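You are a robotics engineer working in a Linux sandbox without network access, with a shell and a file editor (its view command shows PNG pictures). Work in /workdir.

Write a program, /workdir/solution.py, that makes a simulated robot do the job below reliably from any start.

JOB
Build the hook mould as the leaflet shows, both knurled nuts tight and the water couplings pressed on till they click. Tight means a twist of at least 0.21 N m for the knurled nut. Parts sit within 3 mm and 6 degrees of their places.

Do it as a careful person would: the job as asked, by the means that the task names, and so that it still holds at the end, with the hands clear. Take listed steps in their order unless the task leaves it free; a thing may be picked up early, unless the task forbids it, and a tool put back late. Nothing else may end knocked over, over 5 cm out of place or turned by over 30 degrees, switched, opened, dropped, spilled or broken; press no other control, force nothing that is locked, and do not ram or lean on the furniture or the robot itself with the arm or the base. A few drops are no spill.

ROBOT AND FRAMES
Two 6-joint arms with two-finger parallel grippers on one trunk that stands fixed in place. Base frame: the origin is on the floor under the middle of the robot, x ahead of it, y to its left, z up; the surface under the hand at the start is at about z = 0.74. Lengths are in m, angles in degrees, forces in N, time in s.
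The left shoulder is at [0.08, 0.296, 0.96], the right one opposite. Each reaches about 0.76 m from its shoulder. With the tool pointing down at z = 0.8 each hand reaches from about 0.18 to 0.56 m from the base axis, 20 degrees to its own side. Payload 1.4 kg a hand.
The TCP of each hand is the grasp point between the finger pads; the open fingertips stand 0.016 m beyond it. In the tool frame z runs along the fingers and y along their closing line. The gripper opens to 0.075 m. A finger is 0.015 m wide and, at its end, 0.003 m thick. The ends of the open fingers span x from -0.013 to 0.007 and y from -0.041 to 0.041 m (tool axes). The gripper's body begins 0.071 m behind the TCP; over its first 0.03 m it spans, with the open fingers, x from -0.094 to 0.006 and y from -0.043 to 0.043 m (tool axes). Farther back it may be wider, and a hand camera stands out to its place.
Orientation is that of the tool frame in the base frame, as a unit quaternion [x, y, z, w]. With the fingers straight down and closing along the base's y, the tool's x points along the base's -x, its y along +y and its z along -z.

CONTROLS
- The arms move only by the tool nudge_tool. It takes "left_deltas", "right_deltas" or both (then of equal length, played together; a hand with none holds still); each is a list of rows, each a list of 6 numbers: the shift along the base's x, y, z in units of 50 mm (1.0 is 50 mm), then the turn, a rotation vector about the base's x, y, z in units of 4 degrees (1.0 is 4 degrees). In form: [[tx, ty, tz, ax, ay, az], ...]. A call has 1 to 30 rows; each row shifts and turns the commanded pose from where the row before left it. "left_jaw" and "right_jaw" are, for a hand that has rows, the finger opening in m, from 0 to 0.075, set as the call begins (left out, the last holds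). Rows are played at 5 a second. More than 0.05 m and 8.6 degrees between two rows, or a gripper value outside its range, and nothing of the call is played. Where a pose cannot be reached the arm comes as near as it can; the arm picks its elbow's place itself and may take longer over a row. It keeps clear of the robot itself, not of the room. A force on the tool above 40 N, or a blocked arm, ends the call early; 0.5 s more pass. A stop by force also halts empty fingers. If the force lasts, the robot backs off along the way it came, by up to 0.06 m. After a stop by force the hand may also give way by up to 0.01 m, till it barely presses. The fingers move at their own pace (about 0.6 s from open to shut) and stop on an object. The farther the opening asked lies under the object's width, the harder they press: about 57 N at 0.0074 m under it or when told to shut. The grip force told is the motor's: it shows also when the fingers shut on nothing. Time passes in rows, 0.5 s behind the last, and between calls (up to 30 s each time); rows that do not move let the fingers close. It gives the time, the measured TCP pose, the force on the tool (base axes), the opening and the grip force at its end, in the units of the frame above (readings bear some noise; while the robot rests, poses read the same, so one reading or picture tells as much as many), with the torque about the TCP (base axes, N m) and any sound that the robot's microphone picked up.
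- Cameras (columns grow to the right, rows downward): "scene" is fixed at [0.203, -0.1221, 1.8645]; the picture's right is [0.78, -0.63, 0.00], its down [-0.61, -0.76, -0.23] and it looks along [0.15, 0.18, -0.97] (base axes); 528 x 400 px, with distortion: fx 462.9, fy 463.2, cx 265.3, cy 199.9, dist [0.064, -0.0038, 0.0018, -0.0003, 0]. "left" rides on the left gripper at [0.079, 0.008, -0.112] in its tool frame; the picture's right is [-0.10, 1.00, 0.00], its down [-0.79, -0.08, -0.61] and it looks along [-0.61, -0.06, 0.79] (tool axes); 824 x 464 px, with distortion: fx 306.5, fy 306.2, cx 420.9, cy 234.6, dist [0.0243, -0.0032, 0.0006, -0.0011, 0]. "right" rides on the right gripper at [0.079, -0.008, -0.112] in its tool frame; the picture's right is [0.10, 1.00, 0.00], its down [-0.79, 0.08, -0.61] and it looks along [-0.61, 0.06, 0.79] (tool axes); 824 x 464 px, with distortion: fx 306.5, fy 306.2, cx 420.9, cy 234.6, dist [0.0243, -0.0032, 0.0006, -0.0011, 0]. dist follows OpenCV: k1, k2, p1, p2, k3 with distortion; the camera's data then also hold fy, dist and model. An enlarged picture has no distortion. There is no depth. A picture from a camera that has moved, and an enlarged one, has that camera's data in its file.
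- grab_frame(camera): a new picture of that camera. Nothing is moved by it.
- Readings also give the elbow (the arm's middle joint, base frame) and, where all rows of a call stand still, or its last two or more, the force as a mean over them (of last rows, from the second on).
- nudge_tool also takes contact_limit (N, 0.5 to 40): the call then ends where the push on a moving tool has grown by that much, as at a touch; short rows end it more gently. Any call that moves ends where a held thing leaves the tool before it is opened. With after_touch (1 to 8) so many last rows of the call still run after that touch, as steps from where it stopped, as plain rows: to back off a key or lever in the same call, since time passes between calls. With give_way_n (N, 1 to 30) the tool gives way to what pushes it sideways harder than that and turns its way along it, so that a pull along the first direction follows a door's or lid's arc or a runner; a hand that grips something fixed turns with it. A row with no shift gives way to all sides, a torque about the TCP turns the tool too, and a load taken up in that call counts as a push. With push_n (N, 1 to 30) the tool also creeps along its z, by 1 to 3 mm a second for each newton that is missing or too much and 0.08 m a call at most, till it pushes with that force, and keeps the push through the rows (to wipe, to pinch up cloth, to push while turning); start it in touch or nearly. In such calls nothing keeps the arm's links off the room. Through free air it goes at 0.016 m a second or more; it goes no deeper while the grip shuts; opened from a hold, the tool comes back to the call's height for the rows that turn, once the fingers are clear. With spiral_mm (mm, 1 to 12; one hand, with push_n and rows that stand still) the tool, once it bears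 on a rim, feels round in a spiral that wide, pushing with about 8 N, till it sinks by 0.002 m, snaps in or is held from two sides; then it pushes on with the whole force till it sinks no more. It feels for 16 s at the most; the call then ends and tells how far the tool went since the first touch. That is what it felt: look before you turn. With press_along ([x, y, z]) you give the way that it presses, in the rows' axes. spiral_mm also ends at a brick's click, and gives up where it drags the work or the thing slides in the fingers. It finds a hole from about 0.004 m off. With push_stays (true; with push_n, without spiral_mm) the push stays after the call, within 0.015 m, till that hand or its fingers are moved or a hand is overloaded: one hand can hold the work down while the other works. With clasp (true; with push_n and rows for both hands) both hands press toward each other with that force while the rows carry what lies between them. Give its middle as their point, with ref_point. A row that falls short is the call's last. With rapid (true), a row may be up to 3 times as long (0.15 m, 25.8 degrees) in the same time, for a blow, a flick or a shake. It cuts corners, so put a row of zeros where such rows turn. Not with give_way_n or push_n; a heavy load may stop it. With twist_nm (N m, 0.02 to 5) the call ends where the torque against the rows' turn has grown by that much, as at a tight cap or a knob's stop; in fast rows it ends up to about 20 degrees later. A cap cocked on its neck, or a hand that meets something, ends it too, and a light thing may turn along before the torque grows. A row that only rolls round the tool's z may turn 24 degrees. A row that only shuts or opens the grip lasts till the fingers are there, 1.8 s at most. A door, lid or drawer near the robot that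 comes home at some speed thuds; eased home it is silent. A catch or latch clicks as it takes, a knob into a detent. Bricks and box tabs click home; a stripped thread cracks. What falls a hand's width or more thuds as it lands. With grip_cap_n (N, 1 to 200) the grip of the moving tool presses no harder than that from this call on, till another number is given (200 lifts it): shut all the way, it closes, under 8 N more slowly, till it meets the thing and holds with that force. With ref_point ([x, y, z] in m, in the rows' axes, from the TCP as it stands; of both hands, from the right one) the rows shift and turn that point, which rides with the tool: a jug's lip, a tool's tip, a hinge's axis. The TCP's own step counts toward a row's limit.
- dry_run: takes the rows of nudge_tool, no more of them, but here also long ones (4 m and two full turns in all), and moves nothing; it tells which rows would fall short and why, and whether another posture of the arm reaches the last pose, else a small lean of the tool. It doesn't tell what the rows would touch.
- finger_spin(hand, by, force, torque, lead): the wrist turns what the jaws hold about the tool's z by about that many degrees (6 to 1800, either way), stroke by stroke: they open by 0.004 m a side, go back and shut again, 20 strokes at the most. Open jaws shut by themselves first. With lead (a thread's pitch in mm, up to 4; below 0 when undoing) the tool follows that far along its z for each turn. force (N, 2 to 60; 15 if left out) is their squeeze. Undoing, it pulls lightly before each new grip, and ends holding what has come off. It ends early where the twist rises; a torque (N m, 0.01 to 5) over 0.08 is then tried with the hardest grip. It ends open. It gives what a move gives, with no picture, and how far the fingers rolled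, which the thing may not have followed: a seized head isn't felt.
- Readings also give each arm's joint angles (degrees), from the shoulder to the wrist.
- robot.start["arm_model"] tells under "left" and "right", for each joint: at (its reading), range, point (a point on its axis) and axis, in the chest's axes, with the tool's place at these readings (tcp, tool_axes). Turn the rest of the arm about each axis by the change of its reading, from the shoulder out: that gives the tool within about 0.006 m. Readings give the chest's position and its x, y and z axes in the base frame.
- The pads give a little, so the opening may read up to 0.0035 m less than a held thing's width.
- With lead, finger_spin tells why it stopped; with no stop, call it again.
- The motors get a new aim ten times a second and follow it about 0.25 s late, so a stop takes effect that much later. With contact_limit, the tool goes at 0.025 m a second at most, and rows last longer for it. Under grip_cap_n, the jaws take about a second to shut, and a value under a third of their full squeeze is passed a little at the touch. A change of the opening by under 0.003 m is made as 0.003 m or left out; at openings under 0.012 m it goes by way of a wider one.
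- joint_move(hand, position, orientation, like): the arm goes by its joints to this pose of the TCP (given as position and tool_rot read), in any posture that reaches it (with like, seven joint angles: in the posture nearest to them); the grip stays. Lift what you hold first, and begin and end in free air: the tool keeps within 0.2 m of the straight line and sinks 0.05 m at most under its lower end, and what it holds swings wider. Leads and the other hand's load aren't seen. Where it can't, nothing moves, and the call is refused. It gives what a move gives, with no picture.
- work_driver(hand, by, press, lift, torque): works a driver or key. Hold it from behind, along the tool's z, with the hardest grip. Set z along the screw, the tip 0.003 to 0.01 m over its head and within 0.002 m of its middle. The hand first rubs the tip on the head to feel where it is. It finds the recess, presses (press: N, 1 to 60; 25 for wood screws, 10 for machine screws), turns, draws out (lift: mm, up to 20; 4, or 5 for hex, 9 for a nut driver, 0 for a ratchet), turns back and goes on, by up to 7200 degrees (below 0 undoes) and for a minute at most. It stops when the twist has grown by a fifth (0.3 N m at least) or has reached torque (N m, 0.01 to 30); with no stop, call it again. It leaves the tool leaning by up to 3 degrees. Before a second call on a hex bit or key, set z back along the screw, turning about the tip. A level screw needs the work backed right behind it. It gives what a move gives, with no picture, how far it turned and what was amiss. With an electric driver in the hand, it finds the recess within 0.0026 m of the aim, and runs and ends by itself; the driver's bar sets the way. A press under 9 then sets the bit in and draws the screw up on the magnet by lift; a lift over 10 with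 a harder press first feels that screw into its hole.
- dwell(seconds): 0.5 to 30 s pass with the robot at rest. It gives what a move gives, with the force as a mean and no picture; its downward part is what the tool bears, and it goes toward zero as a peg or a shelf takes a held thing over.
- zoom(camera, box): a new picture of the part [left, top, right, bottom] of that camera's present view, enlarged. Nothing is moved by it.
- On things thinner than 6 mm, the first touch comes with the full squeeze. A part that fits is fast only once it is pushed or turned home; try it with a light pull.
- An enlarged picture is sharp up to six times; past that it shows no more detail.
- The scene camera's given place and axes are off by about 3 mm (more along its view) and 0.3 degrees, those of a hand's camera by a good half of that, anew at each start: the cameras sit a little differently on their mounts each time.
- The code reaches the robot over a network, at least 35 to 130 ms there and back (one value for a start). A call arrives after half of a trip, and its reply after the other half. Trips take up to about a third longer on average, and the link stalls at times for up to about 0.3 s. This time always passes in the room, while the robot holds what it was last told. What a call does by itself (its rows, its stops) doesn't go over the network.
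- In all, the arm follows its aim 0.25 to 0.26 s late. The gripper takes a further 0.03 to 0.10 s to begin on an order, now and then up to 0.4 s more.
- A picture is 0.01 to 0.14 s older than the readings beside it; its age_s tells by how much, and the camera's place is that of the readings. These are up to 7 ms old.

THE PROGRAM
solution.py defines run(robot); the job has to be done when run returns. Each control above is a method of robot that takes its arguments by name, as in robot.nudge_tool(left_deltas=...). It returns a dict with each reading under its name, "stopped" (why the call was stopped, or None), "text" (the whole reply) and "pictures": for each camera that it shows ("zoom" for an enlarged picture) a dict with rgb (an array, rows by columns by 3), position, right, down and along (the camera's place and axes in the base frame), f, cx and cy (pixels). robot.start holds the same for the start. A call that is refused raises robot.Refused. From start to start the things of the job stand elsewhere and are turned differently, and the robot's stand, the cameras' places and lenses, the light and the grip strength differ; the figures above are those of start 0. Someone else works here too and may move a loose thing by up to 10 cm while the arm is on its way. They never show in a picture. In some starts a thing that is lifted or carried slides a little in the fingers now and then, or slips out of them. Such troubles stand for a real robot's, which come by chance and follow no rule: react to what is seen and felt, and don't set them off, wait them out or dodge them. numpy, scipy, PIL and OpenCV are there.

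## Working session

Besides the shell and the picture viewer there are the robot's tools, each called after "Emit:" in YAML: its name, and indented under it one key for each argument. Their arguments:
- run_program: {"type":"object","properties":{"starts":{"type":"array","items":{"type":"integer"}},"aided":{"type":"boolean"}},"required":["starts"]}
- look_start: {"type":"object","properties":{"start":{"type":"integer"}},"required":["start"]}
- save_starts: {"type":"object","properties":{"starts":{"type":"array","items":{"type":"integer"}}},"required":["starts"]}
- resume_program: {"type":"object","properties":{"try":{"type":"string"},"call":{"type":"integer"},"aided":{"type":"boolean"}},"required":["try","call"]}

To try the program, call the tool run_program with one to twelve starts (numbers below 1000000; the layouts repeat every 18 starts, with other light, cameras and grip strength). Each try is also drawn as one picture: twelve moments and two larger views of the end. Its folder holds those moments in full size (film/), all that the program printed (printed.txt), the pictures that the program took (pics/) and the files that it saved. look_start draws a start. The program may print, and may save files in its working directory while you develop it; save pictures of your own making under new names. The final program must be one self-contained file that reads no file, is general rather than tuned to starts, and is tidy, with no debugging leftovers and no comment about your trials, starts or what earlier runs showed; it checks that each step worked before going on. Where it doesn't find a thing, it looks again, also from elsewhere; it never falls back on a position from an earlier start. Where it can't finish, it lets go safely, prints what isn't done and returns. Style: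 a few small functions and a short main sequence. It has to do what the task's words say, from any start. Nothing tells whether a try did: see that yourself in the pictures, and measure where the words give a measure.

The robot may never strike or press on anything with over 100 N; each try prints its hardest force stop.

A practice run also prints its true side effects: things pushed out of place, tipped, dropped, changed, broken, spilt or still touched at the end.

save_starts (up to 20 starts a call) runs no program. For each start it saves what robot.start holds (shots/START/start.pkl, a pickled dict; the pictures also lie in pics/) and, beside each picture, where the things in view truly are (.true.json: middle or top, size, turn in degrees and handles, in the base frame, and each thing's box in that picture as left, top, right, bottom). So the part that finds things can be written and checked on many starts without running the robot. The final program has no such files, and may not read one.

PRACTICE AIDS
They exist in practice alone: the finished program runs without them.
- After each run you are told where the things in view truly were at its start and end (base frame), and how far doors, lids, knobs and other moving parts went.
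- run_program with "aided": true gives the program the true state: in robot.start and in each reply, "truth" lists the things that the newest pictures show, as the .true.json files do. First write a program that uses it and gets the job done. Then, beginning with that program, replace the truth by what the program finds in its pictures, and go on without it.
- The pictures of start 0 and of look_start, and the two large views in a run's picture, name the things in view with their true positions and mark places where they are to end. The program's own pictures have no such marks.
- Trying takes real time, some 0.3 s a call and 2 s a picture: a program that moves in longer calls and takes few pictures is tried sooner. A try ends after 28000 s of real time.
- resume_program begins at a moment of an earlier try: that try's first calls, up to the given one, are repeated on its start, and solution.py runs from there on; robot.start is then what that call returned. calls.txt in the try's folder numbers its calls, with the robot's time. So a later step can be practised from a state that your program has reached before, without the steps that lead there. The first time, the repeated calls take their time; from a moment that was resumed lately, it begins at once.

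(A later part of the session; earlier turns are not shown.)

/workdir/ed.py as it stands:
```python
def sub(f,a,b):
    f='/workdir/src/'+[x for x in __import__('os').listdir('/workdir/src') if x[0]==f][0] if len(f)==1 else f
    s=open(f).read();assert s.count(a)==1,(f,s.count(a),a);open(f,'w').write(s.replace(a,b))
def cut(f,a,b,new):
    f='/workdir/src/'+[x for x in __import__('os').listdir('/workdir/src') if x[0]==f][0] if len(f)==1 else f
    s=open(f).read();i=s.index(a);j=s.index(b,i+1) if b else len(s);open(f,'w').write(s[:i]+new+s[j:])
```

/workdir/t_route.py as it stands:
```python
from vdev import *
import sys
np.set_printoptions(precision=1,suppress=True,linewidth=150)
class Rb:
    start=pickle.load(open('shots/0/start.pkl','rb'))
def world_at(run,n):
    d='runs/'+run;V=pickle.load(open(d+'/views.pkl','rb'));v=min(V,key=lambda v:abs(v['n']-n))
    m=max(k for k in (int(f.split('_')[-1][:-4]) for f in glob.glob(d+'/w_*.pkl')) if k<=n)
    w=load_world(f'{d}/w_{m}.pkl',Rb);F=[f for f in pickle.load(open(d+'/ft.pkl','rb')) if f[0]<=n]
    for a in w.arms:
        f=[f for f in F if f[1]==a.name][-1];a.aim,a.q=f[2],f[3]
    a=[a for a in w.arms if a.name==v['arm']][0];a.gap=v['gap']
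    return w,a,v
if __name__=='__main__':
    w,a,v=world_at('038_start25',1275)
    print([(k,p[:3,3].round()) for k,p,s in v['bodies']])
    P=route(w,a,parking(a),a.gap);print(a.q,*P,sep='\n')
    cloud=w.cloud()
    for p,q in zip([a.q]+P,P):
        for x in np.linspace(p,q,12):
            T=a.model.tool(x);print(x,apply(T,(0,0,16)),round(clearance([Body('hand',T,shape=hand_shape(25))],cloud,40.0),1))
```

```bash
cd /workdir && ls && wc -l src/*.py && cat t_blk.py && cat tmp/e5.py
```

```text
__pycache__
bias.py
build.py
cpl.py
crop.py
dbg.py
dev.py
ed.py
final.py
ftl.py
harness.py
kin.py
kin0.py
lg.py
meas.py
mont.py
pics
plain.py
reach.py
rs.py
runs
seg.py
sh.py
shapes_dev.py
shots
solution.py
src
st.py
start0
t1.py
t_base.py
t_blk.py
t_blue.py
t_body.py
t_cal.py
t_cal2.py
t_cal3.py
t_col.py
t_conf.py
t_dims.py
t_f297.py
t_f803.py
t_false.py
t_far.py
t_far2.py
t_find.py
t_finger.py
t_fr.py
t_hist.py
t_lag.py
t_leaf.py
t_map.py
t_mount.py
t_mount2.py
t_near.py
t_p2.py
t_perch.py
t_plan.py
t_rect.py
t_refit.py
t_route.py
t_stat.py
t_stat2.py
t_stat3.py
t_stat4.py
t_stiff.py
t_stroke.py
t_w.py
t_wb.py
t_why.py
t_world.py
t_wrist.py
t_zoom.py
tmp
vdev.py
  180 src/a_geometry.py
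   88 src/b_parts.py
  236 src/c_arm.py
  216 src/d_fit.py
  217 src/e_find.py
  217 src/f_world.py
  257 src/g_plan.py
  458 src/h_work.py
 1869 total
from t_route import *
w=load_world('runs/051_start307/w_116.pkl',Rb)
b=Body('ejector plate',flat(522.5+23.7,16.8+19.4,740,92+heading(w.base.pose)+95));w.loose.append(b)
print(w.base.pose[:2,3],heading(w.base.pose),[(x.kind,x.pose[:2,3].round()) for x in w.loose if norm(x.pose[:2,3]-b.pose[:2,3])<250])
seats=open_seats(w,*STEPS[1]);G=Grasps(b.kind,b.stance);p=Planner(w,b,seats[0].poses(),50)
c0=p.costs(b.pose[None],G,HOVER,False)
for k in np.argsort(c0,axis=None)[:16]:
    a,_,n=np.unravel_index(k,c0.shape);H=b.pose@G.pose[n];arm=w.arms[a]
    hand=Body('hand',H,shape=hand_shape(round(G.width[n]+8)));d=Solids([hand]).distance(p.cloud,10);i=d.argmin()
    print(arm.name,round(c0[a,0,n],1),'w',G.width[n],'tilt',round(180-lean(H)),'yaw',round(heading(H)),'near',p.nearness(arm,H[None],6),'crowd',round(p.crowding(b.pose,G.pose[n],G.width[n]),1),'closest',d[i].round(1),p.cloud[i])
print(p.best().cost)
t=time.time();m=Planner(w,b,seats[0].poses(),50).best();print(m.cost,m.arm.name,m.width,m.drags,m.goal[:2,3],heading(m.goal),heading(b.pose),180-lean(b.pose@m.grasp),time.time()-t)
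import sys,re;sys.path.insert(0,'/workdir')
from ed import *
cut('g','PINCHES = {','BULK =','''MIDDLE = (0, 0)
PINCHES = {  # place on the part, height of the fingertips, directions of the closing line, width, cost
    "spacer": [(MIDDLE, 14, ALONG, 30, 0), (MIDDLE, 14, ACROSS, 56, 0.3), (MIDDLE, 14, [65, 115], 50, ASKEW)],
    "ejector plate": [(MIDDLE, 2.5, ACROSS, 50, 0), (MIDDLE, 20, [69.7], 53, ASKEW),
                      *((pin, 24, range(0, 180, 30), 4, ASKEW + 5) for pin in PINS)],
    "pocket plate": [(MIDDLE, 3, ACROSS, 56, 0), (MIDDLE, 11.3, ALONG, 21, ASKEW)],
    "cover plate": [(MIDDLE, 2.5, ACROSS, 56, 0), *(((k * NIPPLE, 0), 13.5, ANY, 7.2, ASKEW) for k in (1, -1))],
    "insert": [(MIDDLE, 8.5, ACROSS, 48, 0), (MIDDLE, 8.5, ALONG, 36, 1.5),
               (MIDDLE, 6, [68, 112], 55, ASKEW), (MIDDLE, 6, [20, 160], 62, ASKEW)],
    "runner bar": [(MIDDLE, 8.5, ACROSS, 48, 0), (MIDDLE, 8.5, ALONG, 14, 1.5),
                   (MIDDLE, 6, [50, 70, 110, 130], 45, ASKEW)],
    "spring": [(MIDDLE, 7, ANY, 15.6, 0)],
    "nut": [(MIDDLE, 3.5, ANY, 29.4, 0)],
    "bush": [(MIDDLE, 15, ANY, 22, 0)],
    "ring": [(MIDDLE, 2.5, ANY, 46, 0)],
    "coupling": [(MIDDLE, 4, ANY, 18, 0)],
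}
''')
cut('g','''        return [(0, tip, ACROSS, width, 0), (0, tip, ALONG, length, 0)]''','class Grasps','''        return [(MIDDLE, tip, ACROSS, width, 0), (MIDDLE, tip, ALONG, length, 0)]
    if lean(stance) > 100:
        return [(MIDDLE, tip, ANY, width, 0)]
    return [(MIDDLE, tip, ACROSS, width, 0), ((middle, 0), tip, ALONG, length, ASKEW),
            (MIDDLE, tip, [25, 155], width + 6, ASKEW + 2)]


def pinch(place, tip, yaw, tilt):
    """The hand's pose with the lowest corner of its fingers at the height `tip`."""
    return flat(*place, tip + 6 * np.abs(turn(1, tilt)[2]).sum(), yaw) @ pose(R=turn(1, 180 - tilt)) @ inv(PAD)


''')
sub('g','''pinch(x, tip, yaw + flip, tilt), width, cost, np.inf if abs(x) > 20 else 8)
                for x, tip,''','''pinch(place, tip, yaw + flip, tilt), width, cost, np.inf if abs(place[0]) > 20 else 8)
                for place, tip,''')
sub('g','pinch(0, PINCHES["nut"][0][1], yaw, tilt)','pinch(*PINCHES["nut"][0][:2], yaw, tilt)')
cut('g','''        x, y, yaw = *self.body.pose[:2, 3], heading''','''        return np.vstack(found)''','''        here, found = np.r_[self.body.pose[:2, 3], heading(self.body.footing())], []
        for low, high, count, room in (((260, -450, 0), (560, 450, 360), 200, 16),
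                                       (here - (160, 120, 70), here + (10, 120, 70), 100, 16),
                                       (here - (80, 60, 12), here + (0, 60, 12), 20, 10)):
            x, y, yaw = RANDOM.uniform(low, high, (4000, 3)).T
            spots = pose(np.c_[x, y, 0 * x + TABLE], turn(2, yaw)) @ stance
            found.append(spots[(self.room(spots) > room) & (x > 250)][:count])
''')
sub('g','''        return near and self.room(between(self.body.pose, goal, 12)[1:]).min() > 6''','''        return near and np.all(self.room(between(self.body.pose, goal, 12)) >= np.minimum(2 * np.arange(13), 6))''')
sub('f','''        best = self.find(view, lookalikes(body.kind), body.footing()[:3, 3], body)
        if best and best.kind''','''        doubtful = COUNTS[body.kind] == 1 and (body.share or 0) < 0.6
        best = self.find(view, lookalikes(body.kind), None if doubtful else body.footing()[:3, 3], body)
        if best and best.kind''')
sub('f','''            found.append((1.12 * merit(view, tints, twin, known, 0.17), belief))''','''            lenience = 0.17 if belief.shape.high[0] < 50 else 0.05  # a long plate's sides fit even when it has slid
            found.append((1.12 * merit(view, tints, twin, known, lenience), belief))''')
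sub('e','''    found, reddish = (tints_at(view, t, disc) for t in (tints, cv2.dilate(np.uint8(view.tints == RED), np.ones((7, 7)))))
    return np.sum((found == BRASS) > reddish)''','''    found, reddish = tints_at(view, tints, disc), cv2.dilate(np.uint8(view.tints == RED), np.ones((7, 7)))
    return np.sum((found == BRASS) > tints_at(view, reddish, disc))''')
```

```bash
cd /workdir && cp -r src tmp/src_ctx11 && cat src/g_plan.py
```

```text
# ---------------------------------------------------------------- planning

HOVER = 55
ANY, ALONG, ACROSS = range(0, 180, 15), [90], [0]
ASKEW = 6  # the cost of a grasp that only serves to fetch a part nearer
MIDDLE = (0, 0)
PINCHES = {  # place on the part, height of the fingertips, directions of the closing line, width, cost
    "spacer": [(MIDDLE, 14, ALONG, 30, 0), (MIDDLE, 14, ACROSS, 56, 0.3), (MIDDLE, 14, [65, 115], 50, ASKEW)],
    "ejector plate": [(MIDDLE, 2.5, ACROSS, 50, 0), (MIDDLE, 20, [69.7], 53, ASKEW),
                      *((pin, 24, range(0, 180, 30), 4, ASKEW + 5) for pin in PINS)],
    "pocket plate": [(MIDDLE, 3, ACROSS, 56, 0), (MIDDLE, 11.3, ALONG, 21, ASKEW)],
    "cover plate": [(MIDDLE, 2.5, ACROSS, 56, 0), *(((k * NIPPLE, 0), 13.5, ANY, 7.2, ASKEW) for k in (1, -1))],
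    "insert": [(MIDDLE, 8.5, ACROSS, 48, 0), (MIDDLE, 8.5, ALONG, 36, 1.5),
               (MIDDLE, 6, [68, 112], 55, ASKEW), (MIDDLE, 6, [20, 160], 62, ASKEW)],
    "runner bar": [(MIDDLE, 8.5, ACROSS, 48, 0), (MIDDLE, 8.5, ALONG, 14, 1.5),
                   (MIDDLE, 6, [50, 70, 110, 130], 45, ASKEW)],
    "spring": [(MIDDLE, 7, ANY, 15.6, 0)],
    "nut": [(MIDDLE, 3.5, ANY, 29.4, 0)],
    "bush": [(MIDDLE, 15, ANY, 22, 0)],
    "ring": [(MIDDLE, 2.5, ANY, 46, 0)],
    "coupling": [(MIDDLE, 4, ANY, 18, 0)],
}
BULK = HAND_POINTS[HAND_POINTS[:, 2] < 0]
BULK_SKIN = np.array([p for p in hand_shape(40).skin if p[2] < -50][::25])
MOTOR_SKIN = np.array([p for p in MOTOR.skin if p[2] < 99][::12])


def pinches(kind, stance):
    if lean(stance) < 1:
        return PINCHES[kind]
    corners = apply(stance, np.vstack(SHAPES[kind].corners))
    (length, width, _), middle = np.ptp(corners, axis=0), (corners[:, 0].max() + corners[:, 0].min()) / 2
    tip = max(apply(stance, (0, 0, WAISTS[kind]))[2] - 6, 2)
    if TURNS[kind]:
        return [(MIDDLE, tip, ACROSS, width, 0), (MIDDLE, tip, ALONG, length, 0)]
    if lean(stance) > 100:
        return [(MIDDLE, tip, ANY, width, 0)]
    return [(MIDDLE, tip, ACROSS, width, 0), ((middle, 0), tip, ALONG, length, ASKEW),
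            (MIDDLE, tip, [25, 155], width + 6, ASKEW + 2)]


def pinch(place, tip, yaw, tilt):
    """The hand's pose with the lowest corner of its fingers at the height `tip`."""
    return flat(*place, tip + 6 * np.abs(turn(1, tilt)[2]).sum(), yaw) @ pose(R=turn(1, 180 - tilt)) @ inv(PAD)


class Grasps:
    """The ways to take a part that rests in a stance, as poses of the hand in the part's frame."""

    def __init__(self, kind, stance):
        rows = [(inv(stance) @ pinch(place, tip, yaw + flip, tilt), width, cost, np.inf if abs(place[0]) > 20 else 8)
                for place, tip, yaws, width, cost in pinches(kind, stance)
                for tilt in (-36, -30, -20, -10, 0, 10, 20, 30, 40, 48, 54)
                for yaw in (range(0, 180, 5) if yaws is ANY and tilt > 45 else yaws) for flip in (0, 180)]
        self.pose, self.width, self.cost, risk = map(np.array, zip(*rows))
        self.seats = (self.cost < ASKEW) & (lean(stance) < 1)
        self.risk = np.where((self.cost >= ASKEW) & ("plate" in kind), risk, 0)  # of lifting, rather than dragging


class Move:
    """Take a body by a grasp and bring it to a goal: its seat, or a stance on the table."""

    def __init__(self, cost, arm, body, grasps, index, goal, stance=None, slides=False):
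        self.cost, self.arm, self.body, self.goal, self.stance = cost, arm, body, goal, stance
        self.origin = body.pose, body.stance
        self.grasp, self.width, self.drags = grasps.pose[index], grasps.width[index], slides and grasps.risk[index] > 0


def strain(arm, hands, rise):
    """How awkward poses of the hand are, also `rise` above; infinite where the arm cannot take them."""
    q, above = arm.model.roughly(hands), arm.model.roughly(raised(hands, rise))
    room, stretch = np.minimum(margin(q), margin(above)), (STEADY - np.minimum(q, above)[..., 2]).clip(0)
    cost = 25 / (room.clip(0, 30) + 2.5) - 0.77 + 5 * (1 + hands[..., 2, 2]) + stretch ** 2 / 14
    cost[~(room > 0)] = np.inf
    possible = np.isfinite(cost)
    free = np.minimum(arm.model.room(q[possible]), 20)
    clear = (apply(hands[possible], BULK)[..., 2].min(1) > TABLE + 6) & (free > 0)
    cost[possible] += np.where(clear, 2 - free / 10 + 3 * arm.model.blind(q[possible]), np.inf)
    return cost


def clearance(bodies, cloud, limit=12.0):
    solids = Solids(bodies)
    low, high = (solids.centres - solids.radii[:, None]).min(0), (solids.centres + solids.radii[:, None]).max(0)
    return solids.distance(cloud[np.all((cloud > low - limit) & (cloud < high + limit), 1)], limit).min(initial=limit)


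class Planner:
    """Finds the best move for one body: straight to a seat, or by way of a free spot on the table."""

    def __init__(self, world, body, goals, rise):
        self.world, self.body, self.goals, self.rise = world, body, np.array(goals), rise
        self.cloud, self.known = world.cloud(without=body), {}
        self.roof = cv2.dilate(heights(self.cloud + (0, 0, 8)), np.ones((5, 5)))
        self.free = 5 * cv2.distanceTransform(world.table * (heights(self.cloud) == 0), cv2.DIST_L2, 3)

    def crowding(self, place, grasp, width):
        wide, shut = (Body("hand", place @ grasp, shape=hand_shape(round(width + gap))) for gap in (8, 0))
        key = wide.pose.round(2).tobytes()
            own = apply(place, self.body.shape.skin)
            room = min(clearance([wide, shut], self.cloud, 4.0), clearance([wide], own, 3.5) + 0.5)
            self.known[key] = (4 - room) ** 2 / 2.5 if room > 0.8 else np.inf

    def nearness(self, arm, hands, shyness):
        """The cost of the gripper's body or the wrist's motor coming close to something."""
        skins = apply(hands, BULK_SKIN), apply(arm.model.motor(arm.model.roughly(hands)), MOTOR_SKIN)
        body, motor = (np.any(skin[..., 2] - TABLE < sample(self.roof, cells(skin)), 1) for skin in skins)
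        return np.where(motor, np.inf, shyness * body)

    def costs(self, places, grasps, rise, careful=True, shyness=6):
        """The cost for each arm, place of the body and grasp."""
        batches = [some_places[:, None] @ grasps.pose for some_places in np.array_split(places, len(places) // 20 + 1)]
        cost = np.array([np.vstack([strain(arm, hands, rise) for hands in batches]) for arm in self.world.arms])
        for arm, own, possible in zip(self.world.arms, cost, np.isfinite(cost)):
            if careful and possible.any():
                own[possible] += self.nearness(arm, np.vstack(batches)[possible], shyness)
        for i, j in zip(*np.nonzero(np.isfinite(cost).any(0))) if careful else ():
            cost[:, i, j] += self.crowding(places[i], grasps.pose[j], grasps.width[j])
        return cost

    def seating(self, grasps):
        """The cost of fitting the body; a push bends the wrist least where that stands right above it."""
        lever = norm((grasps.pose @ inv(TCP))[:, :2, 3] - (grasps.pose @ PAD)[:, :2, 3])
        slant = 5 * (1 + grasps.pose[:, 2, 2]) + 15 * (grasps.pose[:, 2, 2] > -0.7) + (lever / 70) ** 2
        return 1.5 * self.costs(self.goals, grasps, self.rise, shyness=0) + np.where(grasps.seats, slant, np.inf)

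    def room(self, poses):
        """How far the body keeps from other things and from unseen places, at each of many poses."""
        skin = self.body.shape.skin[some(len(self.body.shape.skin), 150)]
        return sample(self.free, cells(apply(poses, skin))).min(1)

    def spots(self, stance):
        """Poses of the body on free parts of the table, round the base and round its present place."""
        here, found = np.r_[self.body.pose[:2, 3], heading(self.body.footing())], []
        for low, high, count, room in (((260, -450, 0), (560, 450, 360), 200, 16),
                                       (here - (160, 120, 70), here + (10, 120, 70), 100, 16),
                                       (here - (80, 60, 12), here + (0, 60, 12), 20, 10)):
            x, y, yaw = RANDOM.uniform(low, high, (4000, 3)).T
            spots = pose(np.c_[x, y, 0 * x + TABLE], turn(2, yaw)) @ stance
            found.append(spots[(self.room(spots) > room) & (x > 250)][:count])
        return np.vstack(found)

    @functools.cache
    def prospects(self, stance):
        """For the body in a stance: its grasps, the work that follows each, free spots and the work left from each."""
        kind, stance = self.body.kind, STANCES[self.body.kind][stance]
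        grasps, spots = Grasps(kind, stance), self.spots(stance)
        then = self.seating(grasps).min(1, keepdims=True)
        for k, other in enumerate(STANCES[kind]):
            if lean(other) < lean(stance) - 1:
                *_, places, left = self.prospects(k)
                put = 3 + self.costs(places, grasps, HOVER, False) + left[:, None]
                put[..., grasps.cost >= ASKEW] = np.inf
                then = np.minimum(then, put.min(1, keepdims=True, initial=np.inf))
        later = 30 + norm(spots[:, :2, 3] - self.goals[0, :2, 3]) / 50 + lean(stance) / 6
        left = (self.costs(spots, grasps, HOVER, False) + grasps.cost + then).min((0, 2))
        return grasps, grasps.cost + then, later, spots, np.minimum(left, later)

    def best(self):
        body, arms = self.body, self.world.arms
        grasps = Grasps(body.kind, body.stance)
        take = self.costs(body.pose[None], grasps, HOVER) + grasps.cost
        for arm, T in self.world.failures:
            take[arms.index(arm)] += 2 * (np.sum((body.pose @ grasps.pose * T)[:, :3, :3], (1, 2)) > 2.8)
        total = take + self.seating(grasps)
        a, g, n = np.unravel_index(total.argmin(), total.shape)
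        moves = [Move(total[a, g, n], arms[a], body, grasps, n, self.goals[g])]
        for k, stance in enumerate(STANCES[body.kind] if moves[0].cost > 4 else ()):
            if stance is body.stance or lean(stance) < lean(body.stance) - 1:
                moves += self.detours(grasps, take, k)
        return min(moves, key=lambda move: move.cost)

    def detours(self, grasps, take, k):
        """The most promising moves that set the body down in its k-th stance."""
        (again, then, later, spots, left), stance, moves = self.prospects(k), STANCES[self.body.kind][k], []
        slides = np.array([grasps.risk.any() and self.slides(spot) for spot in spots], bool)
        shift = norm(spots[:, :2, 3] - self.body.pose[:2, 3])[:, None] * np.where(grasps.risk, 0.01, 0.002)
        shift += np.where(slides[:, None], 0, grasps.risk)
        shift[:, (grasps.cost >= ASKEW) & (stance is not self.body.stance)] = np.inf
        total = (take + self.costs(spots, grasps, HOVER, False) + shift).min((0, 2)) + left
        for i in np.argsort(total)[:60]:
            if total[i] + 4.5 >= min([move.cost for move in moves], default=np.inf):
                break
            first = take + self.costs(spots[i:i + 1], grasps, HOVER) + shift[i]
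            rest = min((self.costs(spots[i:i + 1], again, HOVER) + then).min(), later[i])
            a, _, n = np.unravel_index(first.argmin(), first.shape)
            if np.isfinite(first.min()):
                cost, arm = 3 + first.min() + rest, self.world.arms[a]
                moves.append(Move(cost, arm, self.body, grasps, n, spots[i], stance, slides[i]))
        return moves

    def slides(self, goal):
        """Is the way free to drag the body over the table to the goal?"""
        near = abs(heading(inv(self.body.pose) @ goal)) < 75 and not self.body.perched
        return near and np.all(self.room(between(self.body.pose, goal, 12)) >= np.minimum(2 * np.arange(13), 6))


def lookout(world, point, distance, across=None):
    """An arm and a pose for it, chosen with some chance, from which its camera sees a point."""
    stands = [turn(2, yaw) @ turn(1, 180 - tilt) for yaw in range(0, 360, 20) for tilt in (-20, -10, 0, 10, 20)]
    hands = np.array([pose(point, R) @ pose((0.45 * distance - 60, 0, 112 - distance)) for R in stands])
    cost = np.array([strain(arm, hands, 20) for arm in world.arms]) + RANDOM.uniform(0, 1.5, (2, len(hands)))
    if across is not None:
        cost += 8 * np.abs(hands[:, :3, 1] @ turn(2, across)[:, 1]) ** 2
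    cloud = world.cloud()
    for a, i in zip(*np.unravel_index(np.argsort(cost, axis=None)[:40], cost.shape)):
        if np.isfinite(cost[a, i]) and clearance([Body("hand", hands[i], shape=hand_shape(70))], cloud) > 11:
            return world.arms[a], hands[i]
    return None, None


def stroke(world, nut, chance):
    """The arm and the poses of its hand, relative to a nut, that make the longest handy turn round it."""
    options, place = [], pose(nut.pose[:3, 3])
    for arm in world.arms:
        for tilt in range(-30, 31, 10):
            hands = np.array([pinch(*PINCHES["nut"][0][:2], yaw, tilt) for yaw in range(0, -720, -8)])
            free = np.isfinite(strain(arm, place @ hands, 20)) & (margin(arm.model.roughly(place @ hands)) > 6)
            marks = "".join(map(str, 1 * free))
            run = max(marks.split("0"), key=len)[:25]
            worth = len(run) - abs(tilt) / 3 - RANDOM.uniform(0, chance)
            options.append((worth, arm, hands[marks.index(run):][:len(run)]))
    return max(options, key=lambda option: option[0])[1:]


def between(a, b, count):
    """Poses from a to b."""
    return a @ from_twists(np.linspace(0, 1, count + 1)[:, None] * to_twist(inv(a) @ b))


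def route(world, arm, goal, gap):
    """Joint waypoints to the goal: the lowest way that keeps the hand and its load clear of everything."""
    cloud, ends = world.cloud(), (arm.pose, arm.model.tool(goal))

    def room(q):
        T = arm.model.tool(q)
        bodies = [Body("hand", T, shape=hand_shape(round(gap))), Body("motor", arm.model.motor(q), shape=MOTOR)]
        bodies += [Body(b.kind, T @ arm.grip) for b in [arm.held] if b]
        lowest = min(apply(b.pose, np.vstack(b.shape.corners))[:, 2].min() for b in bodies)
        return min(clearance(bodies, cloud, 18.0), lowest - TABLE, arm.model.room(q) + 10)

    need, best = np.minimum([room(arm.q) - 1, room(goal) - 1], 15), (-np.inf, None)
    for level in min(T[2, 3] for T in ends) + np.array([0, 30, 60, 90, 120, 160, 220]):
        up, over = (arm.model.joints(raised(T, max(level - T[2, 3], 0))) for T in ends)
        across, legs = steps_between(up, over), (steps_between(arm.q, up), steps_between(over, goal))
        least = min([room(q) - max(need.min(), 7.5 * min(k, len(across) - 1 - k, 2)) for k, q in enumerate(across)] +
                    [room(q) - n for leg, n in zip(legs, need) for q in leg[1:-1]])
        best = max(best, (least, [up, up, over, over, goal]), key=lambda b: b[0])
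        if least >= 0:
            break
    return best[1]


def steps_between(a, b):
    return np.linspace(a, b, int(np.abs(b - a) @ (9, 9, 8, 4.5, 3.5, 2) / 25) + 2)
```

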